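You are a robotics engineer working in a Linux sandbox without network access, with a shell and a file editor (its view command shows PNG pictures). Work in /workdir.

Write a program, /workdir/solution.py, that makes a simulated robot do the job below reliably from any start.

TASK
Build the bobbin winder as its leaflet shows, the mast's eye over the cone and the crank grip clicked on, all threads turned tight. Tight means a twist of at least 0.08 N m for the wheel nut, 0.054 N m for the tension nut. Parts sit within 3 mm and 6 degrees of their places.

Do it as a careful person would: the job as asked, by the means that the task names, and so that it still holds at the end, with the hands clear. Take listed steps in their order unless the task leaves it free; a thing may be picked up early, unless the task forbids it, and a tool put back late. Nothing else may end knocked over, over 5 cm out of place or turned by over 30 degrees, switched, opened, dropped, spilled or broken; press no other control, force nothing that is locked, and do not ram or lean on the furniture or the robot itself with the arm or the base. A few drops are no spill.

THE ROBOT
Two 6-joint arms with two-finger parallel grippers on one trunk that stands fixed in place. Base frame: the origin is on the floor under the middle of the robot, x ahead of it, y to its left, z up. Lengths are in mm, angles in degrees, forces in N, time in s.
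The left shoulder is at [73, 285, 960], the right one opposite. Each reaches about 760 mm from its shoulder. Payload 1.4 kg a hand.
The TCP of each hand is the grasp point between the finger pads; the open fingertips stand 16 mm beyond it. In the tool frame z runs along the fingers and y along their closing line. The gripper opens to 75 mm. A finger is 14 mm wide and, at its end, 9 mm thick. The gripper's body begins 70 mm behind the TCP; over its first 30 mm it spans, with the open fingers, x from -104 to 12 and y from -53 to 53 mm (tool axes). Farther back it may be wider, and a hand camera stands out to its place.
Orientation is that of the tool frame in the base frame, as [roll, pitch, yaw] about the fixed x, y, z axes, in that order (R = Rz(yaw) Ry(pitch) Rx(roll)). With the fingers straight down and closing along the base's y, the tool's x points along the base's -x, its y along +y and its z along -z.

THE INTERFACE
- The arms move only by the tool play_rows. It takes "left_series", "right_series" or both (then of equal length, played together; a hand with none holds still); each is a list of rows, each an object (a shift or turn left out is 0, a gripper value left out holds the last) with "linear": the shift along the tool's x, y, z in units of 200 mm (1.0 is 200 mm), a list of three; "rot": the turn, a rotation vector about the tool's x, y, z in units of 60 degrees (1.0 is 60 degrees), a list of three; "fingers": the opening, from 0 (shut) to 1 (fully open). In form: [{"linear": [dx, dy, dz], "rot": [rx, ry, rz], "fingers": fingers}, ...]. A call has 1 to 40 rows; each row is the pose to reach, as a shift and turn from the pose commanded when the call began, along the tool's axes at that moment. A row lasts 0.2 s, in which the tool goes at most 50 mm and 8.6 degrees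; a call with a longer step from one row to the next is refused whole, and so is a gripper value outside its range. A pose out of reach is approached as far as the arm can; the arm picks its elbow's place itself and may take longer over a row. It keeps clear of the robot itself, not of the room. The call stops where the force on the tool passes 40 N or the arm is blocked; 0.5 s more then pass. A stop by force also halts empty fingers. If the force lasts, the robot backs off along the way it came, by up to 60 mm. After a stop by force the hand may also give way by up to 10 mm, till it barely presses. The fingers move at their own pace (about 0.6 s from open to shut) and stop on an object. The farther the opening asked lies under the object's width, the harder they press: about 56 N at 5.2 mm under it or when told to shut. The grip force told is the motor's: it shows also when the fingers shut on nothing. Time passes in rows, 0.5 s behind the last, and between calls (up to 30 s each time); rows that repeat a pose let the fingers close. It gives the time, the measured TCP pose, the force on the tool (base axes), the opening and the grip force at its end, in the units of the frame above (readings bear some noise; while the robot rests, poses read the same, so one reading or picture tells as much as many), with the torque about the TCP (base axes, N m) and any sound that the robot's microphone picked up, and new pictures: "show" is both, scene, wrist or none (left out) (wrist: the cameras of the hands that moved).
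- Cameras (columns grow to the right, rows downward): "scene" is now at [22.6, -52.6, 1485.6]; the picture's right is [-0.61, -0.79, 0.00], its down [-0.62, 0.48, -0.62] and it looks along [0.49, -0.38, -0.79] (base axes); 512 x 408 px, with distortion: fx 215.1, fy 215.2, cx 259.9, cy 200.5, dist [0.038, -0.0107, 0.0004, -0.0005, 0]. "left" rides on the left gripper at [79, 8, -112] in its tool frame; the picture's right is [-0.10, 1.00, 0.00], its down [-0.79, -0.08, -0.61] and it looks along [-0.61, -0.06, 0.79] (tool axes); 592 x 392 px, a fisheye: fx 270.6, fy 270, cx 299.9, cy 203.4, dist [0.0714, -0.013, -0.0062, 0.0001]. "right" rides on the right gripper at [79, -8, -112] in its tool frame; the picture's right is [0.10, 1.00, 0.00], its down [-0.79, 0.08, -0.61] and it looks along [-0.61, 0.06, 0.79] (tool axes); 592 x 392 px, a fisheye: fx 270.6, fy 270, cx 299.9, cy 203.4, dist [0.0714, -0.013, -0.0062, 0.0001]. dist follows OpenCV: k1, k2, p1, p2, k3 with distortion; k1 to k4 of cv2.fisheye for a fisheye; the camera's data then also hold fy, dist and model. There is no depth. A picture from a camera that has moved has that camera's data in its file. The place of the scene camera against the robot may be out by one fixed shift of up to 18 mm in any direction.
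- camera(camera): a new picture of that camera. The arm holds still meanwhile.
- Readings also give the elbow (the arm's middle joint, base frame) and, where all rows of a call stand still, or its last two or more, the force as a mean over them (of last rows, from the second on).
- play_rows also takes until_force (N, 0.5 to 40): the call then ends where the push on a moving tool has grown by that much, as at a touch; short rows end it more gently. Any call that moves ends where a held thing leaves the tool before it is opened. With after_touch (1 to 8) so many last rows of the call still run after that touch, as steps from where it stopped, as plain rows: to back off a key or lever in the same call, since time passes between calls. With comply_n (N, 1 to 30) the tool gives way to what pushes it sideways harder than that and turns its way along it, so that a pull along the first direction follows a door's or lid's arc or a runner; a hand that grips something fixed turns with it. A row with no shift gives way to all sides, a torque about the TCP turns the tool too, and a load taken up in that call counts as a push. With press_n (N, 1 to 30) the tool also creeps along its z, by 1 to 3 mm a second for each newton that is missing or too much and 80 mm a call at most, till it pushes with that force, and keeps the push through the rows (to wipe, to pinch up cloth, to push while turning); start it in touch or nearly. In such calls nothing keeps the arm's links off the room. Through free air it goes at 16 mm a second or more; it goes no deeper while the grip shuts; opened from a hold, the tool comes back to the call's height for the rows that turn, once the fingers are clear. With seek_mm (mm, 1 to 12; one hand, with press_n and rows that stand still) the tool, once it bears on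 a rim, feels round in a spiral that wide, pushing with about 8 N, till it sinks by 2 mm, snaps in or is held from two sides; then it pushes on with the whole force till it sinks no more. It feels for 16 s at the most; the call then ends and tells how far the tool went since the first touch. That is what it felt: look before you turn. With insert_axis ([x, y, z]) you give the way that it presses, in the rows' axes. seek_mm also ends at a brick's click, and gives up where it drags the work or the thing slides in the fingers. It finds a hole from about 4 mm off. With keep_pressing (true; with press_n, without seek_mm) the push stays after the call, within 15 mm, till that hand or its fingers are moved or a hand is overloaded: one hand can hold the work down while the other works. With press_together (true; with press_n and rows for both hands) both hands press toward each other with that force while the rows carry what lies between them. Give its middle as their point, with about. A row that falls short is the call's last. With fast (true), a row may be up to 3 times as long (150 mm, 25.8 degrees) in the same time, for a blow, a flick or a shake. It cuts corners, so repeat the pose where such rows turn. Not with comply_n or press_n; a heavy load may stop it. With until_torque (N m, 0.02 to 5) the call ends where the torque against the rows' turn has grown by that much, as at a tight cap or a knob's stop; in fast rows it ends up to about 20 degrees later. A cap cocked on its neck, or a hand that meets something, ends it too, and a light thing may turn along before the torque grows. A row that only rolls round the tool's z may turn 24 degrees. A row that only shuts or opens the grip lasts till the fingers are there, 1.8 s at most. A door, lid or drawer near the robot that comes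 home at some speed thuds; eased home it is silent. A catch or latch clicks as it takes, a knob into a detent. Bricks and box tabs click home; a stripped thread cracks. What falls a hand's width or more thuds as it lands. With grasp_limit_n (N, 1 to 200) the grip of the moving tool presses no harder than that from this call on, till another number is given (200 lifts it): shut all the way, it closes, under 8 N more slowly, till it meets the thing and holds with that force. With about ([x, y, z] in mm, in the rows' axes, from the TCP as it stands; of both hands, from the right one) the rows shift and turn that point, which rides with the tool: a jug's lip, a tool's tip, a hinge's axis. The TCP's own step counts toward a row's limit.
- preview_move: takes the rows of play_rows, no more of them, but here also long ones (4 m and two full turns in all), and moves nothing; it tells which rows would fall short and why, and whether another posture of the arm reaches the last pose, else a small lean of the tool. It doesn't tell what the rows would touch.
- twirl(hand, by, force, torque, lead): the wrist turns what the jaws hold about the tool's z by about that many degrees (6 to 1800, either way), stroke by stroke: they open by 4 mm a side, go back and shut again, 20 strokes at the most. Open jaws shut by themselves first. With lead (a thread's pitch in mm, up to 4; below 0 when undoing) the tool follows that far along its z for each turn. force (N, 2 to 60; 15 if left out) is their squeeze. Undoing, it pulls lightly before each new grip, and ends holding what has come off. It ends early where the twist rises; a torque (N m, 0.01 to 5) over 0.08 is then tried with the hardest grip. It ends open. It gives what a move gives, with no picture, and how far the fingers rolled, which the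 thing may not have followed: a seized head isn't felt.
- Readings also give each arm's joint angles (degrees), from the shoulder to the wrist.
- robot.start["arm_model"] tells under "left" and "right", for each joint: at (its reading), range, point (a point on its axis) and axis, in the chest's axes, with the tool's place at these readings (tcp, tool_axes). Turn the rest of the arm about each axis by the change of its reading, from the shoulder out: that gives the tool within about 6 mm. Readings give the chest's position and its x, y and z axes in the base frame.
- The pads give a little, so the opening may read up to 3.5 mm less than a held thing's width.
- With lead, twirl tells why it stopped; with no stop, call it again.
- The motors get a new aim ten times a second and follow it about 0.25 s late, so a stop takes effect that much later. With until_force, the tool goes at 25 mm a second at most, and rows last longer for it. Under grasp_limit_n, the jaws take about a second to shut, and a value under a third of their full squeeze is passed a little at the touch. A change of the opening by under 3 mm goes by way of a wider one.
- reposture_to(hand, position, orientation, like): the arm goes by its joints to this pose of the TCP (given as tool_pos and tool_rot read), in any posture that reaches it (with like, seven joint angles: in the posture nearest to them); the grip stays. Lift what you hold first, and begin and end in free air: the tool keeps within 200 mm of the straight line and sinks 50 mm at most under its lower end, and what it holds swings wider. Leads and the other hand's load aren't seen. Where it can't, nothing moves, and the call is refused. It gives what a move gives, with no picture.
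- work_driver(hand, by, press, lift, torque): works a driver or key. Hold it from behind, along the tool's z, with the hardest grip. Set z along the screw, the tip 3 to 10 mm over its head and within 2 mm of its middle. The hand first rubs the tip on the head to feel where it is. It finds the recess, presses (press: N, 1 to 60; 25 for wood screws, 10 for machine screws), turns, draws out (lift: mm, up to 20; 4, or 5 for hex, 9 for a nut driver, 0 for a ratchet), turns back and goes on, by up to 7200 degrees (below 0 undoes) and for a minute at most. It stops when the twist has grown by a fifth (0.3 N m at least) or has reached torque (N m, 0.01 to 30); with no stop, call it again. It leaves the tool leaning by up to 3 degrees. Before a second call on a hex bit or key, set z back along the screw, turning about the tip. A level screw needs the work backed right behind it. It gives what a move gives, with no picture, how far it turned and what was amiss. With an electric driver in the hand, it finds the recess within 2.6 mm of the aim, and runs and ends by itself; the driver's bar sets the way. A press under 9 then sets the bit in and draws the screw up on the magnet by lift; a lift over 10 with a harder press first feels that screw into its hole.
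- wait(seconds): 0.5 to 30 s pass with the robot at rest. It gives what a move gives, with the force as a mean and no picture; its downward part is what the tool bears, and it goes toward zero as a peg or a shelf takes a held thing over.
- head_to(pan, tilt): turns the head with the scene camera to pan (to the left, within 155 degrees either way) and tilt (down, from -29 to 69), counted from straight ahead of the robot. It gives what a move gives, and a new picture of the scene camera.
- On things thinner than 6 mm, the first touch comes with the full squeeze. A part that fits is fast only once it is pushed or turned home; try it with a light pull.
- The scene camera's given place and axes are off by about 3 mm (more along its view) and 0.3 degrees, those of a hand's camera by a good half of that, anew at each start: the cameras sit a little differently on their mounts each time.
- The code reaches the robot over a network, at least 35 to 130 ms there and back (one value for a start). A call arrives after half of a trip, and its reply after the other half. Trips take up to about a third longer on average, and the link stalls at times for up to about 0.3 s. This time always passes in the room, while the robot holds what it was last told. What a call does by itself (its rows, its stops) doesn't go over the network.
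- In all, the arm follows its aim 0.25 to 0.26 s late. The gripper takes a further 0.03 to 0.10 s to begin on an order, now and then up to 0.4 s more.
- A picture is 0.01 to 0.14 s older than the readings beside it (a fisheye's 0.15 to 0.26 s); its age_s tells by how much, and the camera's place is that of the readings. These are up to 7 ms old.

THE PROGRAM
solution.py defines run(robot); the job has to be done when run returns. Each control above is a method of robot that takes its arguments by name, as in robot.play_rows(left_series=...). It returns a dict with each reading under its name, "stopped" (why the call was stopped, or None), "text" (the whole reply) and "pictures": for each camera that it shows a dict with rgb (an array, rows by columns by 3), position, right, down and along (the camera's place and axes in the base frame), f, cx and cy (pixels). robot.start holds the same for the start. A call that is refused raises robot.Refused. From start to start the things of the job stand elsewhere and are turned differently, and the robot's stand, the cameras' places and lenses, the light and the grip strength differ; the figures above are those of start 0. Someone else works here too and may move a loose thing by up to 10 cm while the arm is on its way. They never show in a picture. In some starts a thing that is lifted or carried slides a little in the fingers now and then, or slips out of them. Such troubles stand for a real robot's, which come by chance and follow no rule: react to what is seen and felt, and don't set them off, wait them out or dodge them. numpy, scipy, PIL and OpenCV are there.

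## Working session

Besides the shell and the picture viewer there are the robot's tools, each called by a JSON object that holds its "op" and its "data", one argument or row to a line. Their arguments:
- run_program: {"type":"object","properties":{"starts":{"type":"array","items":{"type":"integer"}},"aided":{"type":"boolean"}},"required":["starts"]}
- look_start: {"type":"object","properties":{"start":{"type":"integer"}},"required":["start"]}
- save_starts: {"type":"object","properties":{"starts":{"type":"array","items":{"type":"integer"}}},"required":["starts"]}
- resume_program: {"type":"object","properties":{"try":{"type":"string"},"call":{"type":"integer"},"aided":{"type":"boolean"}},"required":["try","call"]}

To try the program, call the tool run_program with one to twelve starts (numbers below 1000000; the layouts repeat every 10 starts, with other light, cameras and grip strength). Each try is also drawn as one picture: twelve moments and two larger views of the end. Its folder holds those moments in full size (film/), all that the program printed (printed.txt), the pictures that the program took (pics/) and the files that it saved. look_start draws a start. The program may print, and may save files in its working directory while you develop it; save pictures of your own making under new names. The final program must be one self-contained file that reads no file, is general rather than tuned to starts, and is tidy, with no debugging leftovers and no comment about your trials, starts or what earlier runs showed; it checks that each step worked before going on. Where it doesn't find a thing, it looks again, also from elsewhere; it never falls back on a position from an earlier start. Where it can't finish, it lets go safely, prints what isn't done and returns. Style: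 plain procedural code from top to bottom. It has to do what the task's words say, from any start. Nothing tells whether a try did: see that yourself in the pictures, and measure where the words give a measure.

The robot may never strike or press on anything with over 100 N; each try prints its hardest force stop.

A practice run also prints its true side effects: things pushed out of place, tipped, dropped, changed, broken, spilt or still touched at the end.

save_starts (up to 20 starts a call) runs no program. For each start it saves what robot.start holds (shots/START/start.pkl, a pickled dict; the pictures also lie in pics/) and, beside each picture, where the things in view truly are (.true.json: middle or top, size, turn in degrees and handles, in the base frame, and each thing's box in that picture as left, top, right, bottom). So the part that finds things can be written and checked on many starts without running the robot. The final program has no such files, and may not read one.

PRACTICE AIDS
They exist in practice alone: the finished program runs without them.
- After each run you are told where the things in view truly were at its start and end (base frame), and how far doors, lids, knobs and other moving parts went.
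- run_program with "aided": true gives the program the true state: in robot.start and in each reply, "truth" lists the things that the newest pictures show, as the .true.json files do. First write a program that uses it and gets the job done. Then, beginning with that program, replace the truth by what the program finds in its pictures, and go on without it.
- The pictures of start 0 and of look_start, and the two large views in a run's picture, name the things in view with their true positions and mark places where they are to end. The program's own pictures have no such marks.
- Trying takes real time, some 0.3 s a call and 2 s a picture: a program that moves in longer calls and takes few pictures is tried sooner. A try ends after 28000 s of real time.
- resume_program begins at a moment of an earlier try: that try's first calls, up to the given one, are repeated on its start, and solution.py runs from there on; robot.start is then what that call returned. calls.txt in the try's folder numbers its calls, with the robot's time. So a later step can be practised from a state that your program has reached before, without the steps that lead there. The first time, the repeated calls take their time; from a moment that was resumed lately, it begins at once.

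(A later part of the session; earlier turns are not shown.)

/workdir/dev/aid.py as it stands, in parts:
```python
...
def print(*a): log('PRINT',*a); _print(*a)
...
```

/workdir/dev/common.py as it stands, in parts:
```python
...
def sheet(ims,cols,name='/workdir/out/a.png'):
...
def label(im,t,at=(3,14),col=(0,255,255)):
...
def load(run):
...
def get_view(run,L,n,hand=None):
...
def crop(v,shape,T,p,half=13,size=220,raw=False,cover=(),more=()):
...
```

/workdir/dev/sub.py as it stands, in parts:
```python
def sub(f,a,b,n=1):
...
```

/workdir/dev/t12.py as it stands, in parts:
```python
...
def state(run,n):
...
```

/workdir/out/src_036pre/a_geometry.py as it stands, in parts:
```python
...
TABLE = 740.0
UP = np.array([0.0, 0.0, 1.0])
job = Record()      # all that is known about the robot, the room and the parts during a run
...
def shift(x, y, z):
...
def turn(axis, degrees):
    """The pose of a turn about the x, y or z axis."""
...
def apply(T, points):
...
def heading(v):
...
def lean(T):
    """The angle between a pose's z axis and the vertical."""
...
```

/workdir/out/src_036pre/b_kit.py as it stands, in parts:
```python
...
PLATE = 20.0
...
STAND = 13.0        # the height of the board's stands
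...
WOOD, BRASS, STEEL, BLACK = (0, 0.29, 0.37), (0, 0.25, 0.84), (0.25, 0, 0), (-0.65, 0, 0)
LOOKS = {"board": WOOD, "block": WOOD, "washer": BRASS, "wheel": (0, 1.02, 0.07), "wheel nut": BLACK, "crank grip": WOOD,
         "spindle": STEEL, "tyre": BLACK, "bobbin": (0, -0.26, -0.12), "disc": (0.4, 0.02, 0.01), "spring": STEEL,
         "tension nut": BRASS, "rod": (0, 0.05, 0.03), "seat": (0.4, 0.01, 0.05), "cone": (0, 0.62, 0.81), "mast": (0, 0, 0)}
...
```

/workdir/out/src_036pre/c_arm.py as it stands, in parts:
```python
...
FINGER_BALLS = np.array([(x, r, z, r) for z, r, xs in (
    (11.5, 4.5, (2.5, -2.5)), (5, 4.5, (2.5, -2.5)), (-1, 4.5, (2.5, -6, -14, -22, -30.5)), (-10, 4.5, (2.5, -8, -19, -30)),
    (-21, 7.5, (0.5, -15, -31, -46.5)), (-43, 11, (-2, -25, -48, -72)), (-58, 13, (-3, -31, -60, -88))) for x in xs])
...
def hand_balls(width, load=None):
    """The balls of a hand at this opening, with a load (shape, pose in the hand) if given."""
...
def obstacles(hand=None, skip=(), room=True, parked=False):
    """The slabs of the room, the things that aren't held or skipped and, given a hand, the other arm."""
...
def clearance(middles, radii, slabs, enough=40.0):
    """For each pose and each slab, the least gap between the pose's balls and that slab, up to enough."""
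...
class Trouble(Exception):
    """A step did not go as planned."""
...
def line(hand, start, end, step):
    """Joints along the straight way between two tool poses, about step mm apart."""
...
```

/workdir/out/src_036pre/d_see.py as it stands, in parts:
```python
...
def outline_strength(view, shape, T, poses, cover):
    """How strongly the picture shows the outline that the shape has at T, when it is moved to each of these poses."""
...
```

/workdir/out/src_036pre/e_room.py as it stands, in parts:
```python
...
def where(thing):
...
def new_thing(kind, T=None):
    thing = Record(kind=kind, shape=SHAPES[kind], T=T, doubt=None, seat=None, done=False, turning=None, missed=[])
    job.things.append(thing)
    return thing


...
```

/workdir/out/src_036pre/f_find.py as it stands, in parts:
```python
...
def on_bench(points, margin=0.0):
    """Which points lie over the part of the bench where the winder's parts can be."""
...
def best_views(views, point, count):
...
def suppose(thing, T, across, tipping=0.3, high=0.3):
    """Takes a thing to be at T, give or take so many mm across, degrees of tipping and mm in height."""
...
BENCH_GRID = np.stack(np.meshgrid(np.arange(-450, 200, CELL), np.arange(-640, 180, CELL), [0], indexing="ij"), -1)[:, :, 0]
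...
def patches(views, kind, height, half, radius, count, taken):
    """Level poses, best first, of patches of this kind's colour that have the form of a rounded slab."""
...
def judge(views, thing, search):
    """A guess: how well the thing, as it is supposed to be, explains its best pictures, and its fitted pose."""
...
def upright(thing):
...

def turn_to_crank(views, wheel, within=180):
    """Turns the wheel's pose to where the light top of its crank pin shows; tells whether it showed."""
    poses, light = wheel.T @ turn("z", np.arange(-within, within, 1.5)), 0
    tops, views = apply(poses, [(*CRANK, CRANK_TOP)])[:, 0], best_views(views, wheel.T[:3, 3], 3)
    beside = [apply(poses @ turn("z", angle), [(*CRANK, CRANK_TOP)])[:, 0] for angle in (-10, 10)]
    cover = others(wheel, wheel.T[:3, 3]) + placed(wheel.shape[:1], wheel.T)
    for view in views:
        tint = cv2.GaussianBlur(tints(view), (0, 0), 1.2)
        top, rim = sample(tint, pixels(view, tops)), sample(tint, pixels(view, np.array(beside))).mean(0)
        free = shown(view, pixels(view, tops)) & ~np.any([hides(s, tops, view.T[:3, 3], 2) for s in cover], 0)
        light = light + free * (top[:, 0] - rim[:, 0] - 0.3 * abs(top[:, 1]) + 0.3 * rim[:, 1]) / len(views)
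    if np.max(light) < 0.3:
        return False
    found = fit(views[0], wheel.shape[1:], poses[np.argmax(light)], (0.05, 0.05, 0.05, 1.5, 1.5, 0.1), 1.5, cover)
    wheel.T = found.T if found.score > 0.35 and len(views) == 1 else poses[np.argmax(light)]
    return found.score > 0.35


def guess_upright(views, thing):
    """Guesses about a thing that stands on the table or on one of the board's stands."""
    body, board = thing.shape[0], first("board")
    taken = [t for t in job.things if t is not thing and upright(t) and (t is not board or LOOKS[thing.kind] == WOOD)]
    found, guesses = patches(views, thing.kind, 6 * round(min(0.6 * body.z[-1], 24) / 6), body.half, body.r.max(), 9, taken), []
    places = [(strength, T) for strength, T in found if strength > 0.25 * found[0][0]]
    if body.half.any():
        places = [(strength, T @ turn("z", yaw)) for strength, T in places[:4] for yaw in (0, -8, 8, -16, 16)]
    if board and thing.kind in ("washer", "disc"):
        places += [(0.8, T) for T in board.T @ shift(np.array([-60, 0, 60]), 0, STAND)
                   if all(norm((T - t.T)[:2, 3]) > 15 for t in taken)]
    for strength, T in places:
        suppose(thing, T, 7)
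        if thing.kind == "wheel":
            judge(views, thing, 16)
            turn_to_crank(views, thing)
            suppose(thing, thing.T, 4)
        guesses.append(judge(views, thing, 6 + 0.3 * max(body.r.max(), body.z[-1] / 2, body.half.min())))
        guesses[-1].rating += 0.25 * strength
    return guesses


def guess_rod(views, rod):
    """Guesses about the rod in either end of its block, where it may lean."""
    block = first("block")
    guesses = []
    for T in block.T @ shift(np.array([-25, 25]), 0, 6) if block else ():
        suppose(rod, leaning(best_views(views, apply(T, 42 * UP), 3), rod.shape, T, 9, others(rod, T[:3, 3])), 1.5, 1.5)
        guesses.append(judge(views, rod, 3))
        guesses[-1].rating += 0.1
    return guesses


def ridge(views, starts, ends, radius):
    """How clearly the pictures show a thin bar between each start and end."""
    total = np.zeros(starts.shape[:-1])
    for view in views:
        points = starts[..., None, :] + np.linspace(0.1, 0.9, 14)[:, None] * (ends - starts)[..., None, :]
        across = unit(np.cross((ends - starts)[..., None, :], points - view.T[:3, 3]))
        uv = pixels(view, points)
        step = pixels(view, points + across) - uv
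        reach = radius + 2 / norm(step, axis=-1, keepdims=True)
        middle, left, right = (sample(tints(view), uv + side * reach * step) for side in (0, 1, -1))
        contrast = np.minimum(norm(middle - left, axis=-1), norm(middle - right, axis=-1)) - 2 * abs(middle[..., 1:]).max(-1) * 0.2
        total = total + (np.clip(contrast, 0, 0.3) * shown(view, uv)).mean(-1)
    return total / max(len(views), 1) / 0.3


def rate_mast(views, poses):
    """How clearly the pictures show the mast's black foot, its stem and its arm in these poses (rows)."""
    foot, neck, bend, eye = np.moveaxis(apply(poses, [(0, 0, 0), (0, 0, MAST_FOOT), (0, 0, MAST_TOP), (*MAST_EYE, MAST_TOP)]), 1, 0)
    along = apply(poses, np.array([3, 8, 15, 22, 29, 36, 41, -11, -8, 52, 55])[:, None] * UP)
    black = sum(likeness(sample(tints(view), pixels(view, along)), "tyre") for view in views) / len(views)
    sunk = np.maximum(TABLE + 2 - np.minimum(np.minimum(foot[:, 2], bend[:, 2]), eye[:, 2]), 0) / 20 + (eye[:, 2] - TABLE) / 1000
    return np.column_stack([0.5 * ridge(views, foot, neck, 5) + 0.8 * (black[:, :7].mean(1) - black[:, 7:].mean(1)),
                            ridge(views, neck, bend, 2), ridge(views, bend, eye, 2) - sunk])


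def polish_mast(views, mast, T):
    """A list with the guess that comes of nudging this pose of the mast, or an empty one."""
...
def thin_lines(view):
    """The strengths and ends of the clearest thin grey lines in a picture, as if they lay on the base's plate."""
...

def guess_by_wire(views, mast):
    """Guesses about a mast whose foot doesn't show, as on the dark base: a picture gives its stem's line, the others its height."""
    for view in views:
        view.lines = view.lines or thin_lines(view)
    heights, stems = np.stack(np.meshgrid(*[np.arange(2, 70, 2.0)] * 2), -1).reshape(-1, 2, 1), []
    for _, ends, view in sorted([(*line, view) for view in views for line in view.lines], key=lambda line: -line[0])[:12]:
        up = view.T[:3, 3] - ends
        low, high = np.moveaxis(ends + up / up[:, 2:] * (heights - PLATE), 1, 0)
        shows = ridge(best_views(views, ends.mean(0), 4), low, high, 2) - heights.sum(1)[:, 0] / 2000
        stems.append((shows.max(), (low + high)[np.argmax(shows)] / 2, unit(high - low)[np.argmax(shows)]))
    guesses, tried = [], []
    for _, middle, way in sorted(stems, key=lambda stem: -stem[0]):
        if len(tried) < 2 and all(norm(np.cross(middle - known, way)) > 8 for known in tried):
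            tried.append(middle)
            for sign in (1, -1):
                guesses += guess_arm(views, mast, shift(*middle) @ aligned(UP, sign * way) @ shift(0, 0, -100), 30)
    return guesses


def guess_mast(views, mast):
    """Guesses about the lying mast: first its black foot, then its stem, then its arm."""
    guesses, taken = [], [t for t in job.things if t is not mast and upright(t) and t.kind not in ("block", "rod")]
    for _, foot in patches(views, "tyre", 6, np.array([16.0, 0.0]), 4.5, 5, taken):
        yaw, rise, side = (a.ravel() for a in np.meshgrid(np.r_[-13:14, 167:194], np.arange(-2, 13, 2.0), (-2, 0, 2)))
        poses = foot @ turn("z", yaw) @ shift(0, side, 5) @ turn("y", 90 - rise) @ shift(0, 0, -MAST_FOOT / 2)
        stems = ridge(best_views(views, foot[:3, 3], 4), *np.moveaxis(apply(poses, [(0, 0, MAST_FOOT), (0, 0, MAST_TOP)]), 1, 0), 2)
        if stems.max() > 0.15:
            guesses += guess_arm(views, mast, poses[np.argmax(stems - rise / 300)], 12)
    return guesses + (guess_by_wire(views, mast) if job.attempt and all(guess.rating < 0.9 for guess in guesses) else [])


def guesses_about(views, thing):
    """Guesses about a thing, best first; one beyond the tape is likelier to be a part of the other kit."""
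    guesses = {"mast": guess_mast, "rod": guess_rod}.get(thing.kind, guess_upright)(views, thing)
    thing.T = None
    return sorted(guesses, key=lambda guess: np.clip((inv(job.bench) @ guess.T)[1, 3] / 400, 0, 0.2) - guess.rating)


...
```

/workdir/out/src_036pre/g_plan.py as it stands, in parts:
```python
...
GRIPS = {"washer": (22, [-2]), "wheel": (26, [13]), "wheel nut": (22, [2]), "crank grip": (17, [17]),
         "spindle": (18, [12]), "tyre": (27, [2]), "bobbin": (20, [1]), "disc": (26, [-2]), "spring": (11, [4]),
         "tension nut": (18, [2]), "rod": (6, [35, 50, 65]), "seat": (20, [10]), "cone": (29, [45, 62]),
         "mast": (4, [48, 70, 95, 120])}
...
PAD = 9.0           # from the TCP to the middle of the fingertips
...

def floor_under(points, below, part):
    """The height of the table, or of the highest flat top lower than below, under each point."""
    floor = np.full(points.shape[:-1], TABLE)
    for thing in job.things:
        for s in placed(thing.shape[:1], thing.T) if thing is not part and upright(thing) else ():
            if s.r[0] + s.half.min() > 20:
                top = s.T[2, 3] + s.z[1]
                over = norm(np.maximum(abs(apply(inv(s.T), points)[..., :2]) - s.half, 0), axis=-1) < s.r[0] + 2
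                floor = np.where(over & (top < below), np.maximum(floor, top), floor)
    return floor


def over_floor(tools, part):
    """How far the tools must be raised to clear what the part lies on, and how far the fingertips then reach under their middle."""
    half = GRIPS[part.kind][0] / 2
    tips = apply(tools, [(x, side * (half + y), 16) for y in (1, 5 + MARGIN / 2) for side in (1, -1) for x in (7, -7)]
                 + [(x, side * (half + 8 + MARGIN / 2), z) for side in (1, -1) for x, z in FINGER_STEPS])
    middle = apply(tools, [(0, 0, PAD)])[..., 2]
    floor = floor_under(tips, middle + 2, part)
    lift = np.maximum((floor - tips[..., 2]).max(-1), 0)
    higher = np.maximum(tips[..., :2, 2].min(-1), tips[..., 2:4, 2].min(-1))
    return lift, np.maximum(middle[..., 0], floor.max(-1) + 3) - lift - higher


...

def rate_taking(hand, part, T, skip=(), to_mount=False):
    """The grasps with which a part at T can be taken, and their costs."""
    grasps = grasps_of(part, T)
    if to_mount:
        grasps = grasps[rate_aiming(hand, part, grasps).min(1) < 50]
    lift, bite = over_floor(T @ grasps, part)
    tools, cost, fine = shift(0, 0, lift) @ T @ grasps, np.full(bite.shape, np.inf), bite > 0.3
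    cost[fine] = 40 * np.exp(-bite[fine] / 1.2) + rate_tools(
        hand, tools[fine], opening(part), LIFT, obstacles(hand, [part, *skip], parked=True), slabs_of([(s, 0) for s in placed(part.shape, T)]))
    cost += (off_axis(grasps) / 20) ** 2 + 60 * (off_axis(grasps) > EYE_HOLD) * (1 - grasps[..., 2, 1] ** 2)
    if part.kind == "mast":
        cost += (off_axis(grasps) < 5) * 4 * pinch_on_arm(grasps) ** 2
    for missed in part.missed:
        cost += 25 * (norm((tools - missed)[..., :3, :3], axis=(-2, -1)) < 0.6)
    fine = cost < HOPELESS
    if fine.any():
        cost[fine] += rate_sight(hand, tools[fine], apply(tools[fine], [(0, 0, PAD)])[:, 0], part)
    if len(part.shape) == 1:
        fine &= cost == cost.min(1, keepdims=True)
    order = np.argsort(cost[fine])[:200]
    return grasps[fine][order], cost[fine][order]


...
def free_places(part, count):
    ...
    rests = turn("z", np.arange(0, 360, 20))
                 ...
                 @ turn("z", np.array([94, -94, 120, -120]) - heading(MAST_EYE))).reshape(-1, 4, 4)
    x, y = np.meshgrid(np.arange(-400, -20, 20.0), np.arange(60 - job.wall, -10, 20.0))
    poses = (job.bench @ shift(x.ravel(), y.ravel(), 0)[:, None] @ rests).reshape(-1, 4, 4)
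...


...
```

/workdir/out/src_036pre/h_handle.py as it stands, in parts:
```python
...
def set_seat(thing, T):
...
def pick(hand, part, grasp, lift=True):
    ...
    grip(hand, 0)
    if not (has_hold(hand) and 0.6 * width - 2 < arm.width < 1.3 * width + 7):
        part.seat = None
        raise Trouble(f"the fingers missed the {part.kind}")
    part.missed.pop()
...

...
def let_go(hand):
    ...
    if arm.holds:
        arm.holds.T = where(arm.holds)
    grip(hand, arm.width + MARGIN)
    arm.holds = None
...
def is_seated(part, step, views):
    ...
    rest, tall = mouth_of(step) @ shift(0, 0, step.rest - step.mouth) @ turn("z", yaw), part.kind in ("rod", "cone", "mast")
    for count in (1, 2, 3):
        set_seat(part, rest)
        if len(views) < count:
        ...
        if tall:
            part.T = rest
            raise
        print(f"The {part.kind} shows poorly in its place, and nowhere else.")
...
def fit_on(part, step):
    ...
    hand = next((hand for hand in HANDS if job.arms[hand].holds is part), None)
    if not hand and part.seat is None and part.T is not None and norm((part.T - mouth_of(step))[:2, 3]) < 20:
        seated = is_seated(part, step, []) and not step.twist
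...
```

```bash
cd /workdir && sed -n 243,252p runs/035_start152/log.txt | cut -c1-200; python dev/t14.py 035_start152 "thread mast" | tail -30; cat dev/t14.py; python dev/calls.py 035_start152 673 700 | cut -c1-200
```

```text
[447 884] STEP tension nut 0
[452 896]   see tension nut insp 0.75 0.74 [-2.8  0.8  0.4]
[452 896]  detour tension nut 21
[452 896]  pick tension nut right tilt 40 at [-6.  1. 19.]
[455 912]   see tension nut pick 0.74 0.71 [-0.6 -0.2  0.3]
[459 920]   see tension nut pick 0.33 0.65 [ 0.3  0.1 -0.1]
[463 930]  picked w 18.6 sc 0.53 slip [-0.  -0.   0.  -0.1 -0.9  0.2] err [-2.5 -2.1 -2.1  4. ]
[471 944]  laid tension nut [427. -77. 740.] err [-3.9 -1.7  0.   0. ]
[476 955]   see tension nut insp 0.69 0.77 [ 4.3 -2.8  0.6]
[476 955]  pick tension nut left tilt 25 at [ 0.  4. 19.]
0 [692.0, -200.0, 748.0] 92 101 [66.0, 49.0, 158.0]
461 [702.0, -186.0, 748.0] 92 123 [66.0, 49.0, 158.0]
462 [699.0, -186.0, 776.0] 91 122 [66.0, 49.0, 158.0]
465 [472.0, -82.0, 761.0] 91 122 [66.0, 49.0, 158.0]
467 [473.0, -82.0, 749.0] 91 122 [66.0, 49.0, 158.0]
616 [472.0, -78.0, 748.0] 92 121 [66.0, 49.0, 158.0]
763 [473.0, -78.0, 755.0] 92 122 [66.0, 49.0, 158.0]
765 [475.0, -82.0, 748.0] 92 122 [66.0, 49.0, 158.0]
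789 [477.0, -81.0, 787.0] 92 122 [66.0, 49.0, 158.0]
792 [496.0, -115.0, 769.0] 90 -145 [66.0, 49.0, 158.0]
794 [496.0, -116.0, 751.0] 90 -145 [66.0, 49.0, 158.0]
816 [496.0, -116.0, 787.0] 92 -144 [66.0, 49.0, 158.0]
819 [555.0, 153.0, 863.0] 1 -126 [66.0, 49.0, 158.0]
824 [558.0, 152.0, 853.0] 0 -130 [66.0, 49.0, 158.0]
827 [557.0, 153.0, 845.0] 0 -129 [66.0, 49.0, 158.0]
828 [557.0, 153.0, 835.0] 0 -129 [66.0, 49.0, 158.0]
829 [557.0, 153.0, 827.0] 0 -129 [66.0, 49.0, 158.0]
855 [558.0, 154.0, 864.0] 1 -129 [66.0, 49.0, 158.0]
858 [591.0, 114.0, 865.0] 0 141 [66.0, 49.0, 158.0]
863 [590.0, 113.0, 853.0] 0 140 [66.0, 49.0, 158.0]
866 [588.0, 116.0, 849.0] 0 141 [66.0, 49.0, 158.0]
869 [590.0, 115.0, 840.0] 0 141 [66.0, 49.0, 158.0]
870 [590.0, 116.0, 831.0] 1 140 [66.0, 49.0, 158.0]
871 [590.0, 116.0, 825.0] 1 141 [66.0, 49.0, 158.0]
exec(open('/workdir/dev/common.py').read())
run,L=load(sys.argv[1]); name=sys.argv[2]; last=None
for e in L:
    if e[0]=='call':
        for t in e[4].get('truth',[]):
            if t['name']==name:
                k=(tuple(np.round(t['centre'])),round(t['tilt']),round(t['yaw']))
                if last is None or norm(np.subtract(k[0],last[0]))>3.5 or abs(k[1]-last[1])>5: print(e[1],[float(x) for x in k[0]],k[1],k[2],t['size']); last=k
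674 repo l 0 q [-21.   34.  100.5  -9.5   7.6   3.4] aim-q [-0. -0. -0.  0.  0.  0.] d [-0. -0.  0.] F [-0.5, 0.0, 0.0] w 42.1  
675 play l 19 q [  0.4 -22.3 114.5  76.5  -1.2  -2.5] aim-q [ 0.4 -0.1  0.1  0.2 -0.4 -0.3] d [-1.  0. -0.] F [0.1, 0.6, -0.4] w 42.1  
676 repo r 0 q [  0.7 -21.8 113.1  75.8  -0.1   3.3] aim-q [0. 0. 0. 0. 0. 0.] d [0. 0. 0.] F [-0.2, -0.9, -0.3] w 32.8  
677 play r 21 q [ 13.4  64.   38.8  46.6  -8.5 -11.3] aim-q [ 0.3  0.4 -0.2  0.1 -0.2 -0.2] d [-1.  3. -3.] F [-3.2, -0.8, -1.4] w 74.6  
679 repo r 0 q [ 13.4  64.   38.8  46.5  -8.7 -11.3] aim-q [-0.1  0.  -0.   0.1  0.1  0. ] d [-0. -0. -0.] F [0.8, 0.1, 0.1] w 74.6  
680 play r 8 q [ 7.  49.2 73.6 17.6 12.  18.5] aim-q [-0.2 -0.6  0.1 -0.   0.4  0.3] d [ 1. -1.  5.] F [1.7, 0.9, -0.8] w 74.6  
682 repo r 0 q [ 7.1 49.2 73.6 17.7 11.9 18.5] aim-q [-0.1  0.  -0.  -0.1  0.1  0. ] d [ 0. -0.  0.] F [0.6, 0.4, 0.1] w 74.6  
683 play r 14 q [ 21.1  66.1  39.   47.9 -31.6 -43.7] aim-q [ 0.2  0.   0.4  0.  -0.4 -0.3] d [-2.  0. -2.] F [0.5, 0.8, 1.1] w 74.6  
685 repo r 0 q [ 21.   65.9  39.1  47.9 -31.6 -43.6] aim-q [ 0.1  0.2 -0.2  0.  -0.  -0.1] d [ 0.  1. -1.] F [-0.1, 0.8, 0.3] w 74.6  
686 play r 13 q [22.1 57.9 39.3 41.8  0.3  4.2] aim-q [ 0.  -0.8  0.6 -0.5  0.4  0.2] d [-0.  2.  5.] F [2.3, 0.2, -0.2] w 74.6  
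688 repo r 0 q [22.1 57.6 39.7 41.8  0.3  4.1] aim-q [ 0.   0.3 -0.5  0.1  0.1  0.1] d [ 1.  1. -0.] F [-2.0, -0.5, -0.4] w 74.6  
689 play r 22 q [  0.6 -21.6 113.4  75.7  -0.    3.6] aim-q [-0.6 -0.2  0.4  0.1 -0.   0.6] d [-2. -2. -1.] F [0.8, -0.3, 0.8] w 74.6  
690 repo l 0 q [  0.6 -22.3 114.5  76.5  -1.3  -2.5] aim-q [-0.1 -0.   0.   0.   0.   0.1] d [-0. -0.  0.] F [0.4, -0.6, 0.0] w 42.1  
691 play l 18 q [-10.   39.6  70.4  32.4 -16.1 -20.8] aim-q [-0.1  0.3 -0.5  0.  -0.4 -0.3] d [ 1. -2.  0.] F [-1.5, 0.1, -0.9] w 75.0  
693 play l 2 q [-10.   39.5  70.5  32.3 -16.1 -20.8] aim-q [-0.   0.  -0.1  0.1  0.1 -0. ] d [ 0. -0.  0.] F [-0.5, -0.3, -0.8] w 75.0  
694 play l 2 q [-10.   39.5  70.5  32.3 -16.1 -20.8] aim-q [-0.   0.  -0.1  0.1  0.1 -0. ] d [ 0. -0.  0.] F [-1.0, 0.4, 0.6] w 75.0  
695 play l 6 q [ -8.7  32.9  71.9  38.2 -16.8 -21.9] aim-q [ 0.2 -0.4 -0.2  0.3 -0.3 -0.1] d [0. 1. 4.] F [0.9, -0.4, 0.5] w 75.0  
696 repo l 0 q [ -8.7  33.   71.9  38.1 -16.7 -21.8] aim-q [ 0.1 -0.  -0.   0.1 -0.  -0.1] d [-0.  1.  0.] F [-0.1, 0.3, -0.5] w 75.0  
697 play l 11 q [-15.   54.2  43.8  72.5   1.2  12.2] aim-q [-0.2  0.4 -0.2  0.1  0.2  0.3] d [-0. -1. -2.] F [0.5, 0.4, 0.3] w 75.0  
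699 repo l 0 q [-14.9  54.3  43.6  72.6   1.2  12.1] aim-q [-0.  -0.1  0.2 -0.1  0.   0. ] d [-0. -0. -0.] F [0.3, 0.4, 0.7] w 75.0  
700 play l 9 q [-15.4  53.4  38.9  47.1  -1.7  -2.9] aim-q [-0.   0.1 -0.5  0.  -0.3 -0.3] d [ 1. -1.  3.] F [0.8, -0.4, 0.8] w 75.0  
```

```bash
cd /workdir && RAW=1 SC=0.9 COLS=2 python dev/pics.py 035_start152:452,455,459,463 && echo ok
```

```text
ok
```

View /workdir/out/a.png

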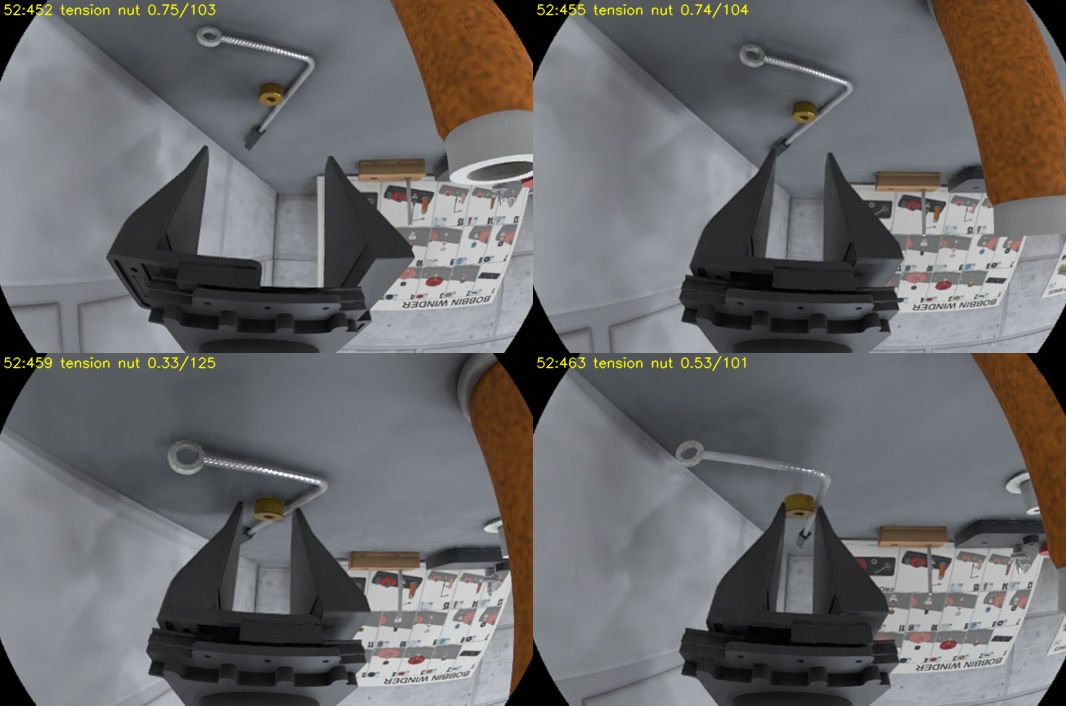

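```bash
cd /workdir && cat dev/drops.py; python dev/drops.py 2>&1 | tail -50; grep -h "left the hand" runs/0[23]*/log.txt | wc -l
```

```text
exec(open('/workdir/dev/common.py').read())
import re
for d in sorted(glob.glob('/workdir/runs/0[23]*')):
    if not os.path.exists(d+'/log.txt'): continue
    lines=open(d+'/log.txt').read().split('\n'); kind=None; hits=[]
    for i,l in enumerate(lines):
        m=re.search(r'\] +pick (.*?) (left|right) tilt (\S+)',l)
        if m: kind=m.group(1); tilt=m.group(3); np_=int(l[1:].split()[0])
        if 'PRINT' in l and ('left the tool' in l or 'left the hand' in l): hits.append((int(l[1:].split()[0]),kind,tilt,np_,lines[i-2][:70],re.findall(r'row \d+',l)))
    if not hits: continue
    run,L=load(os.path.basename(d))
    for n,kind,tilt,np_,prev,row in hits:
        c=[e for e in L if e[0]=='call' and e[1]==n][0]; rows=len(c[3].get('left_series') or c[3].get('right_series') or [])
        tr=[(t['centre'],t['tilt']) for e in L if e[0]=='call' and n+2<e[1]<n+60 for t in e[4].get('truth',[]) if t['name']=='thread mast'][:1] if kind=='mast' else ''
        b=[t['centre'] for e in L if e[0]=='call' for t in e[4].get('truth',[]) if t['name']=='winder base'][:1]
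        print(os.path.basename(d),n,kind,'tilt',tilt,row,'of',rows,prev[prev.find(']')+1:][:40],tr,b if kind=='mast' else '')
025_start78 1415 mast tilt -32 [] of 0    in? False [ -4.  -12.2 -31.1] [([473.0, 102.0, 825.0], 1)] [[523.0, 51.0, 772.0]]
027_start85 745 cone tilt 50 [] of 0    see cone pick 0.65 0.77 [-0.8 -0.5 -0  
028_start94 406 disc tilt 15 ['row 7'] of 7    see disc pick 0.41 0.28 [0.3 0.8 0.9]  
028_start95 87 washer tilt 20 ['row 7'] of 7    see washer pick 0.73 0.72 [-1.1  1.    
028_start96 695 cone tilt 60 ['row 12'] of 26    takeover moved [ 0.1 -0.  -0.1  0.4 -  
028_start96 918 mast tilt 43 ['row 13'] of 22    takeover moved [-0.1  0.1 -0.1  0.4   [([653.0, -62.0, 747.0], 92)] [[432.0, 217.0, 772.0]]
028_start96 1040 mast tilt 43 ['row 11'] of 24   work yaw 180.0 stroke 0.0 tilt -50 [([556.0, 36.0, 747.0], 92)] [[432.0, 217.0, 772.0]]
031_start120 114 wheel tilt 46 ['row 7'] of 7    see wheel pick 0.37 0.71 [ 0.3 -1.3 -  
031_start120 683 mast tilt -32 ['row 9'] of 10    near [-0.3  2.4 15. ] true [-1.   3.4 [([681.0, -77.0, 747.0], 92)] [[572.0, -241.0, 772.0]]
031_start126 728 mast tilt 44 ['row 8'] of 17   picked w 2.5 sc 0.46 slip [ 0.2  0.7 - [([580.0, -59.0, 748.0], 92)] [[432.0, 217.0, 772.0]]
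031_start126 787 mast tilt -21 ['row 15'] of 30   work yaw 0.0 stroke 0.0 tilt 71 [([534.0, 60.0, 748.0], 92)] [[432.0, 217.0, 772.0]]
031_start126 836 mast tilt 28 [] of 0    see mast pick 0.7 0.81 [-0.1 -2.1  0. [([526.0, 39.0, 748.0], 92)] [[432.0, 217.0, 772.0]]
031_start127 246 spindle tilt 20 ['row 9'] of 16   work yaw -80.0 stroke 0.0 tilt 19  
031_start129 857 mast tilt -24 [] of 0    in? False [ -4.9  11.9 -39.6] [([574.0, 153.0, 824.0], 2)] [[563.0, 168.0, 772.0]]
034_start136 305 mast tilt -32 ['row 23'] of 31   work yaw 0.0 stroke 0.0 tilt 60 [([446.0, 210.0, 757.0], 93)] [[432.0, 217.0, 772.0]]
035_start153 113 wheel tilt 15 ['row 7'] of 7    see wheel pick 0.71 0.84 [-0.7  0.3    
035_start155 252 spindle tilt 25 ['row 8'] of 11   work yaw 80.0 stroke 0.0 tilt 24  
035_start156 548 rod tilt 26 [] of 0   work yaw -160.0 stroke 0.0 tilt 24  
5
```

```bash
cd /workdir && cat dev/t15.py | head -40; sed -n '/STEP rod 0/,/STEP seat/p' runs/035_start156/log.txt | cut -c1-170 | head -70; ls runs | tail -45 | tr '\n' ' '
```

```text
exec(open('/workdir/dev/common.py').read())
for r,n,name in [('027_start85',745,'winding cone'),('028_start94',406,'tension disc'),('028_start95',87,'thrust washer'),('028_start96',695,'winding cone'),('031_start120',114,'drive wheel'),('031_start127',246,'winder spindle'),('035_start153',113,'drive wheel'),('035_start155',252,'winder spindle'),('035_start156',547,'cone rod'),('028_start96',918,'thread mast'),('028_start96',1040,'thread mast'),('031_start126',728,'thread mast'),('031_start126',787,'thread mast'),('034_start136',305,'thread mast')]:
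    run,L=load(r); C=[e for e in L if e[0]=='call']; c=[e for e in C if e[1]==n][0]; h='left' if 'left_series' in c[3] else 'right'
    b=[t for e in C for t in e[4].get('truth',[]) if t['name']=='winder base'][0]; B=inv(shift(*b['centre'][:2],740)@turn('z',b['yaw']))
    tr=lambda lo,hi:[(e[1],apply(B,t['centre']).round().tolist(),t['tilt']) for e in C if lo<=e[1]<=hi for t in e[4].get('truth',[]) if t['name']==name]
    gr=max(e[1] for e in C if e[1]<n and e[3].get('grasp_limit_n') ); g=[e for e in C if e[1]==gr][0]; p=[e for e in C if e[1]<n and 'clock' in e[4]][-1]
    print(r,name,'grip at',gr,g[4]['clock'],'TCP',apply(B,g[4][h+'_tool_pos']).round(),'| before',p[4]['clock'],apply(B,p[4][h+'_tool_pos']).round(),'| stop',c[4].get('clock'),apply(B,c[4].get(h+'_tool_pos',[0,0,0])).round(),'|',tr(n-8,n-1)[-1:],tr(n+2,n+25)[:1],[l for l in c[4]['text'].split('\n') if 'heard' in l])
[534 1197] STEP rod 0
[537 1203]   see rod insp 0.8 0.58 [-0.4 -0.4 -0.2]
[537 1203]  pick rod left tilt 26 at [ 3.  2. 52.]
[540 1206]   see rod pick 0.67 0.61 [-0.2  0.1 -0.3]
[542 1210]   see rod pick 0.76 0.64 [ 0.3  0.4 -0.6]
[545 1213]  picked w 3.7 sc 0.77 slip [-0.2  0.7 -0.  -0.9 -0.2  0.3] err [-1.6 -0.1  0.2  0. ]
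[545 1213]  work yaw -160.0 stroke 0.0 tilt 24
[546 1214]   takeover moved [ 0.  -0.1  0.4 -0.2 -0.  -0. ] 1.1
[548 1219] PRINT Trying the rod again: the rod has left the hand
[554 1226] STEP rod 1
[565 1247]  FIND AGAIN rod
[578 1280]  find block True 3 [186.5 -44.4 -69.   92. ]
[588 1307]  find rod False 5 
[622 1374]  find rod False 13 
[622 1374] PRINT Trying the rod again: the rod was not found
[628 1384] STEP rod 2
[641 1413]  FIND AGAIN rod
[647 1424]  find block True 2 [190.9 -49.9 -69.   92. ]
[657 1450]  find rod False 4 
[672 1475]   takeover moved [-0.  -0.3  0.5 -0.4  0.1  0. ] 1.1
[675 1479]   takeover moved [ 0.   0.   0.5 -0.3  0.1  0. ] 1.1
[687 1506]  find rod False 12 
[687 1506] PRINT Trying the rod again: the rod was not found
[695 1520] STEP rod 3
[706 1540]  FIND AGAIN rod
[714 1560]  find block True 2 [182.5 -54.1 -69.   92. ]
[722 1577]  find rod False 4 
[750 1622]  find rod False 12 
[750 1622] PRINT Trying the rod again: the rod was not found
[758 1636] STEP rod 4
[769 1659]  FIND AGAIN rod
[777 1678]  find block True 2 [188.7 -51.  -69.   92. ]
[781 1686]   takeover moved [-0.1  0.   0.5 -0.5  0.1 -0. ] 1.3
[783 1689]  find rod False 4 
[809 1728]  find rod False 12 
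[809 1728] PRINT Trying the rod again: the rod was not found
[817 1743] STEP rod 5
[828 1764]  FIND AGAIN rod
[852 1828]  find block False 6 
[856 1840]   takeover moved [ 0.1  0.3 -0.5  0.3  0.   0. ] 1.2
[858 1843]  find rod False 8 
[884 1883]  find rod False 16 
[884 1883] PRINT Trying the rod again: the rod was not found
[892 1898] STEP rod 6
[898 1907]  seated True 2 seen [-0.1  0.1  0.1] true [17.7 12.4 13.5  0. ]
[898 1907] RESULT rod True cpu 217
[898 1907] CHECKPOINT rod
[898 1907] STEP seat 0
028_start94 028_start95 028_start96 028_start97 028_start98 028_start99 029_start105 029_start106 030_start112 030_start116 030_start117 030_start119 031_start120 031_start121 031_start122 031_start123 031_start124 031_start125 031_start126 031_start127 031_start128 031_start129 032_start133 033_start120 033_start122 033_start124 033_start125 033_start126 033_start129 034_start130 034_start132 034_start134 034_start136 034_start139 034_start146 035_start150 035_start151 035_start152 035_start153 035_start154 035_start155 035_start156 035_start157 035_start158 035_start159 
```

```bash
cd /workdir && python dev/t15.py 2>&1 | cut -c1-260; python dev/calls.py 035_start156 543 549 | cut -c1-220; python - <<'E'
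exec(open('/workdir/dev/common.py').read())
run,L=load('035_start156')
for e in L:
    if e[0]=='call' and e[1] in (547,548): print(e[1],e[2],len(e[3].get('left_series',[])),e[4]['text'][:600])
E
```

```text
027_start85 winding cone grip at 743 1531.6 TCP [ 148. -537.  268.] | before 1533.6 [ 148. -537.  268.] | stop None [-218. -470. -740.] | [(744, [280.0, -225.0, 48.0], 3)] [(747, [279.0, -223.0, 48.0], 0)] []
028_start94 tension disc grip at 405 859.0 TCP [ -87. -155.   29.] | before 859.0 [ -87. -155.   29.] | stop 861.2 [ -87. -154.   70.] | [(405, [-25.0, -151.0, 15.0], 0)] [(408, [-86.0, -154.0, 15.0], 0)] []
028_start95 thrust washer grip at 86 175.1 TCP [-171. -120.   28.] | before 175.1 [-171. -120.   28.] | stop 177.4 [-170. -119.   69.] | [(86, [-170.0, -120.0, 16.0], 0)] [(89, [-170.0, -119.0, 15.0], 0)] []
028_start96 winding cone grip at 691 1491.2 TCP [ 389. -200.   72.] | before 1494.4 [ 391. -201.  113.] | stop 1497.6 [232. -44. 157.] | [(694, [394.0, -198.0, 88.0], 1)] [(697, [346.0, -129.0, 48.0], 0)] []
031_start120 drive wheel grip at 113 293.2 TCP [ 348. -152.   28.] | before 293.2 [ 348. -152.   28.] | stop 295.4 [ 349. -149.   71.] | [(113, [349.0, -154.0, 13.0], 0)] [(116, [347.0, -155.0, 13.0], 0)] []
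031_start127 winder spindle grip at 242 556.1 TCP [-68. 247.  26.] | before 559.3 [-68. 246.  67.] | stop 561.9 [ 11. 148. 124.] | [(245, [-65.0, 244.0, 60.0], 0)] [(248, [-47.0, 206.0, 18.0], 0)] []
035_start153 drive wheel grip at 112 227.3 TCP [ 116. -145.   28.] | before 227.3 [ 116. -145.   28.] | stop 229.7 [ 115. -143.   70.] | [(112, [117.0, -144.0, 13.0], 0)] [(115, [115.0, -144.0, 13.0], 0)] []
035_start155 winder spindle grip at 248 525.4 TCP [-2. 91. 28.] | before 528.4 [-2. 91. 67.] | stop 530.6 [ 61.  67. 100.] | [(251, [-1.0, 90.0, 57.0], 1)] [(254, [25.0, 105.0, 18.0], 0)] []
035_start156 cone rod grip at 543 1211.2 TCP [193.  32.  58.] | before 1214.4 [190.  32.  96.] | stop 1218.8 [-94.  -4.  87.] | [(546, [194.0, 35.0, 87.0], 0)] [(549, [-81.0, 5.0, 63.0], 4)] []
028_start96 thread mast grip at 914 2009.2 TCP [418. -26.  24.] | before 2013.3 [421. -28.  63.] | stop 2016.6 [310. -73. 176.] | [(917, [395.0, -5.0, 46.0], 93)] [(920, [356.0, -10.0, 7.0], 92)] ['heard: thud']
028_start96 thread mast grip at 1036 2286.6 TCP [ 229. -147.   17.] | before 2291.1 [ 230. -148.   58.] | stop 2294.8 [100.  -9. 161.] | [(1039, [267.0, -129.0, 46.0], 91)] [(1042, [218.0, -21.0, 7.0], 92)] []
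031_start126 thread mast grip at 724 1588.6 TCP [417. -30.  24.] | before 1592.7 [419. -32.  62.] | stop 1595.0 [313. -95.  58.] | [(727, [393.0, -18.0, 46.0], 92)] [(730, [307.0, -64.0, 8.0], 92)] []
031_start126 thread mast grip at 783 1719.0 TCP [ 218. -173.   19.] | before 1723.2 [ 220. -173.   58.] | stop 1727.8 [136. -34. 124.] | [(786, [210.0, -140.0, 47.0], 92)] [(789, [186.0, -23.0, 8.0], 92)] []
034_start136 thread mast grip at 301 617.4 TCP [  69. -160.   22.] | before 621.1 [  70. -159.   63.] | stop 626.3 [-10. -13. 172.] | [(304, [73.0, -126.0, 48.0], 92)] [(307, [14.0, 6.0, 17.0], 93)] []
543 play l 2 q [-22.4  60.4  56.4  37.1   1.3  -1.5] aim-q [ 0.1  0.5 -0.3  0.4  0.1 -0.1] d [-1.  2. -3.] F [0.2, -0.9, 1.3] w 3.7  
544 play l 7 q [-22.4  58.   51.9  44.1   1.4  -1.5] aim-q [ 0.1 -0.4 -0.7  0.3 -0.  -0. ] d [3. 0. 7.] F [-0.1, 0.4, 0.1] w 3.7  
546 repo l 0 q [-22.4  57.9  52.3  43.9   1.4  -1.5] aim-q [-0.   0.1 -0.4  0.2  0.   0. ] d [ 1. -0.  1.] F [0.1, -0.9, 0.9] w 3.7  
547 play l 18 q [ -3.4   8.  134.   14.8   0.5  -4.6] aim-q [ 0.3 -0.5  1.  -0.4  0.1 -0.3] d [-4.  3. -1.] F [0.0, 0.1, 2.2] w 0.0  
549 play l 2 q [ -3.4   8.1 133.9  15.    0.4  -4.7] aim-q [ 0.  -0.   0.  -0.2  0.1  0.1] d [1. 0. 0.] F [-0.3, -0.1, -0.6] w 0.0  
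547 play_rows 18 clock: 1218.8
left_tool_pos: [368.6, 286.9, 826.9]
left_tool_rot: [177.5, 23.0, 171.6]
left_wrist_force: [0.0, 0.1, 2.2]
left_moment: [-0.05, -0.02, 0.02]
left_grip_width: 0.0
left_finger_force: 41.8
left_joint angles: [3.4, 8.0, 0.0, 134.1, 14.8, 90.5, -4.7]
left_elbow: [118.3, 295.8, 1222.8]
right_tool_pos: [234.4, -303.7, 1009.2]
right_tool_rot: [-178.6, 10.9, -177.5]
right_wrist_force: [0.0, -0.1, -1.0]
right_moment: [0.04, 0.02, -0.04]
right_grip_width: 75.0
right_finger_force: 0.1
right_joint angles: [0.2, -21.3, 0.0, 114.2, 76.1, 90.9, -2.3]
right_elbow: [-15.6, -303.2, 1207.4]
left joi
548 camera 0 taken
```

```bash
cd /workdir && python - <<'E'
exec(open('dev/sub.py').read())
# unseen flag
sub('e','seat=None, done=False,','seat=None, unseen=False, done=False,')
sub('h','''        part.seat = None
        raise Trouble(f"the fingers missed the {part.kind}")''','''        part.seat, part.unseen = None, True
        raise Trouble(f"the fingers missed the {part.kind}")''')
sub('h','''        arm.holds.T = where(arm.holds)
''','''        arm.holds.T, arm.holds.unseen = where(arm.holds), True
''')
sub('h','''    for count in (1, 2, 3):
        set_seat(part, rest)''','''    part.unseen = False
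    for count in (1, 2, 3):
        set_seat(part, rest)''')
sub('h','''            part.T = rest
            raise''','''            part.T, part.unseen = rest, True
            raise''')
sub('h','if not hand and part.seat is None and part.T is not None and norm(','if not hand and part.unseen and part.T is not None and norm(')
# pinch check
sub('g','''def rate_taking(hand''','''def pinch_on_others(part, tools, skip):
    """Whether the fingers that shut on a part would catch another loose thing as well."""
    fingers = hand_balls(GRIPS[part.kind][0])[:2 * len(FINGER_BALLS)]
    loose = obstacles(skip=[part, *skip] + [t for t in job.things if t.kind not in GRIPS or t.seat is not None], room=False)
    return (clearance(apply(tools, fingers[:, :3]), fingers[:, 3], loose, 2.0) < 1.5).any(-1)


def rate_taking(hand''')
sub('g','''[(0, 0, PAD)])[:, 0], part)
''','''[(0, 0, PAD)])[:, 0], part)
        cost[fine] += 70 * pinch_on_others(part, tools[fine], skip)
''')
sub('g','''    x, y = np.meshgrid(np.arange(-400, -20''','''    elif part.kind == "rod":
        rests = rests @ on_its_side(part)
    elif not upright(part):
        rests = np.vstack([rests, rests @ on_its_side(part)])
    x, y = np.meshgrid(np.arange(-400, -20''')
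# floor_under moves to the finder
s=open('src/g_plan.py').read(); i=s.index('def floor_under'); j=s.index('def over_floor'); fu=s[i:j]
open('src/g_plan.py','w').write(s[:i]+s[j:])
sub('f','def turn_to_crank',fu+'def turn_to_crank')
sub('f','''        places += [(0.8, T) for T in board.T @ shift(np.array([-60, 0, 60]), 0, STAND)
                   if all(norm((T - t.T)[:2, 3]) > 15 for t in taken)]
''','''        places += [(0.8, T) for T in board.T @ shift(np.array([-60, 0, 60]), 0, STAND)
                   if all(norm((T - t.T)[:2, 3]) > 15 for t in taken)]
''')
sub('f','taken = [t for t in job.things if t is not thing and upright(t) and (t is not board or LOOKS[thing.kind] == WOOD)]','taken = [t for t in job.things if t is not thing and upright(t)]')
sub('f','''def guess_by_wire(views, mast):
    """Guesses about a mast whose foot doesn't show, as on the dark base: a picture gives its stem's line, the others its height."""
    for view in views:
        view.lines = view.lines or thin_lines(view)
    heights, stems = np.stack(np.meshgrid(*[np.arange(2, 70, 2.0)] * 2), -1).reshape(-1, 2, 1), []
    for _, ends, view in sorted([(*line, view) for view in views for line in view.lines], key=lambda line: -line[0])[:12]:
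        up = view.T[:3, 3] - ends
        low, high = np.moveaxis(ends + up / up[:, 2:] * (heights - PLATE), 1, 0)
''','''def clearest_lines(views, count):
    """The ends of the clearest thin lines in all pictures, and how they shift for each mm that they lie over the plate."""
    for view in views:
        view.lines = view.lines or thin_lines(view)
    lines = sorted([(strength, ends, view.T[:3, 3] - ends) for view in views for strength, ends in view.lines], key=lambda line: -line[0])
    return [(ends, up / up[:, 2:]) for _, ends, up in lines[:count]]


def guess_by_wire(views, mast):
    """Guesses about a mast whose foot doesn't show, as on the dark base: a picture gives its stem's line, the others its height."""
    heights, stems = np.stack(np.meshgrid(*[np.arange(2, 70, 2.0)] * 2), -1).reshape(-1, 2, 1), []
    for ends, up in clearest_lines(views, 12):
        low, high = np.moveaxis(ends + up * (heights - PLATE), 1, 0)
''')
sub('f','''    return guesses + (guess_by_wire(views, mast) if job.attempt and all(guess.rating < 0.9 for guess in guesses) else [])
''','''    return guesses


def on_its_side(part):
    """The pose in which a turned part lies on a level floor, with its middle over the origin."""
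    body = part.shape[0]
    poses = turn("y", np.arange(80, 125, 0.5)) @ shift(0, 0, -body.z[-1] / 2)
    heights = -apply(poses, np.column_stack([body.r, 0 * body.r, body.z]))[..., 2].min(1)
    return shift(0, 0, heights.min()) @ poses[np.argmin(heights)]


def best_outline(views, part, place, rest, reach, slabs):
    """How strongly, and in which pose, the pictures best show a part that rests freely on the floor round this place."""
    grid = np.arange(-reach, reach + 0.1, 1.25)
    poses = place @ shift(*np.meshgrid(grid, grid), 0).reshape(-1, 4, 4) @ rest
    middles, radius = apply(poses, [(0, 0, part.shape[0].z[-1] / 2)]), min(part.shape[0].r.max(), part.shape[0].z[-1] / 2)
    free = (abs(floor_under(middles[:, 0], np.inf, part) - place[2, 3]) < 1) & on_bench(middles[:, 0])
    free &= clearance(middles, np.array([0.7 * radius]), slabs, 1.0).min(-1) > 0
    near = best_views(views, middles.mean((0, 1)), 3) if free.any() else []
    strength = free * sum(cv2.dilate(outline_strength(view, part.shape, place @ rest, poses, ()).reshape(len(grid), -1), None).ravel()
                          for view in near) / (len(near) + 0.4)
    return strength.max(), poses[np.argmax(strength)]


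def guess_fallen(views, part):
    """Guesses about a part that has fallen: it may stand on top of other things, or lie on its side."""
    body, points, slabs = part.shape[0], apply(job.bench, BENCH_GRID[::4, ::4]), obstacles(skip=[part], room=False)
    floors, radius, side = floor_under(points, np.inf, part), np.median(body.r), on_its_side(part)
    tiles = np.dstack([40 * np.round(points[..., :2] / 40), floors])[on_bench(points) & ((floors > TABLE) | (part.kind == "rod"))]
    starts = [(shift(*tile), np.eye(4), 20) for tile in np.unique(tiles, axis=0)]
    for floor in (0, PLATE) if body.z[-1] > body.r.max() else ():
        if part.kind == "rod":
            lines = [ends + up * (floor + radius - PLATE) - radius * UP for ends, up in clearest_lines(views, 24)]
            starts += [(shift(*(a + b) / 2) @ turn("z", heading(b - a) + yaw), side, 20) for a, b in lines for yaw in (0, 180)]
            continue
        taken = [t for t in job.things if t is not part and upright(t) and (t is not job.base or not floor)]
        for _, T in patches(views, part.kind, floor + 6 * round(radius / 6), np.array([max(body.z[-1] / 2 - radius, 0), 0]), radius, 3, taken):
            starts += [(T @ shift(0, 0, floor) @ turn("z", yaw), side, 10) for yaw in range(0, 360, 10)]
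    guesses = []
    for strength, T in sorted((best_outline(views, part, *start, slabs) for start in starts), key=lambda found: -found[0])[:10]:
        if strength:
            suppose(part, T, 2)
            guesses.append(judge(views, part, 3))
    return guesses
''')
sub('f','''    thing.T = None
    return sorted(guesses''','''    if job.attempt and thing.kind in GRIPS and all(guess.rating < 0.9 for guess in guesses):
        guesses += (guess_by_wire if thing.kind == "mast" else guess_fallen)(views, thing)
    thing.T = None
    return sorted(guesses''')
E
cat > dev/t16.py <<'E'
exec(open('/workdir/dev/t12.py').read().split("ims=[]")[0])
ims=[]
for arg in sys.argv[1:]:
    r,kind,a,b=arg.split(':'); a,b=int(a),int(b); run,L=load(r); state(run,a); arms=job.arms
    views=[get_view(run,L,e[1]) for e in L if e[0]=='view' and a<=e[1]<=b and e[2]['hand']]; part=[t for t in job.things if t.kind==kind and not t.done][0]; part.T=None; part.seat=None
    t0=time.process_time(); _g=guess_fallen
    def guess_fallen(v,m):
        g=_g(v,m)
        for x in g: x.fallen=True
        return g
    G=guesses_about(views,part); guess_fallen=_g
    print(arg,len(views),'cpu',round(time.process_time()-t0,1))
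    for g in G[:6]: print('  ',round(g.rating,2),'fallen' if hasattr(g,'fallen') else 'usual',(inv(job.base.T)@g.T)[:3,3].round(0),round(lean(g.T)))
    if G:
        mid=(0,0,part.shape[0].z[-1]/2)
        for v in best_views(views,apply(G[0].T,mid),2): ims.append(label(crop(v,part.shape,G[0].T,mid,70,300),f'{r[-3:]}:{v.n} {G[0].rating:.2f}'))
sheet(ims,4)
E
python dev/t16.py 035_start156:rod:555:568 035_start156:rod:555:600 035_start156:rod:600:622
```

```text
035_start156:rod:555:568 3 cpu 31.4
   0.74 fallen [-78.   9.  20.] 0
   0.72 fallen [236.   8.   5.] 91
   0.53 fallen [167.  21.  25.] 91
   0.51 fallen [ 94. -22.  25.] 91
   0.48 usual [195.  35.   6.] 9
   0.44 usual [245.  38.   6.] 9
035_start156:rod:555:600 10 cpu 68.2
   0.78 fallen [416. 309.   0.] 0
   0.76 fallen [416. 311.  -0.] 0
   0.75 fallen [-77.   7.  20.] 0
   0.71 fallen [428. -14.   5.] 91
   0.69 fallen [436. -98.   5.] 91
   0.66 fallen [-205.  -24.    5.] 91
035_start156:rod:600:622 6 cpu 38.1
   0.89 fallen [449. -65.   5.] 91
   0.81 fallen [84. 91.  5.] 91
   0.78 fallen [96. 92.  5.] 91
   0.78 fallen [180.  98.   5.] 91
   0.69 fallen [28. 80.  5.] 91
   0.67 fallen [-46. -54.   5.] 91
```

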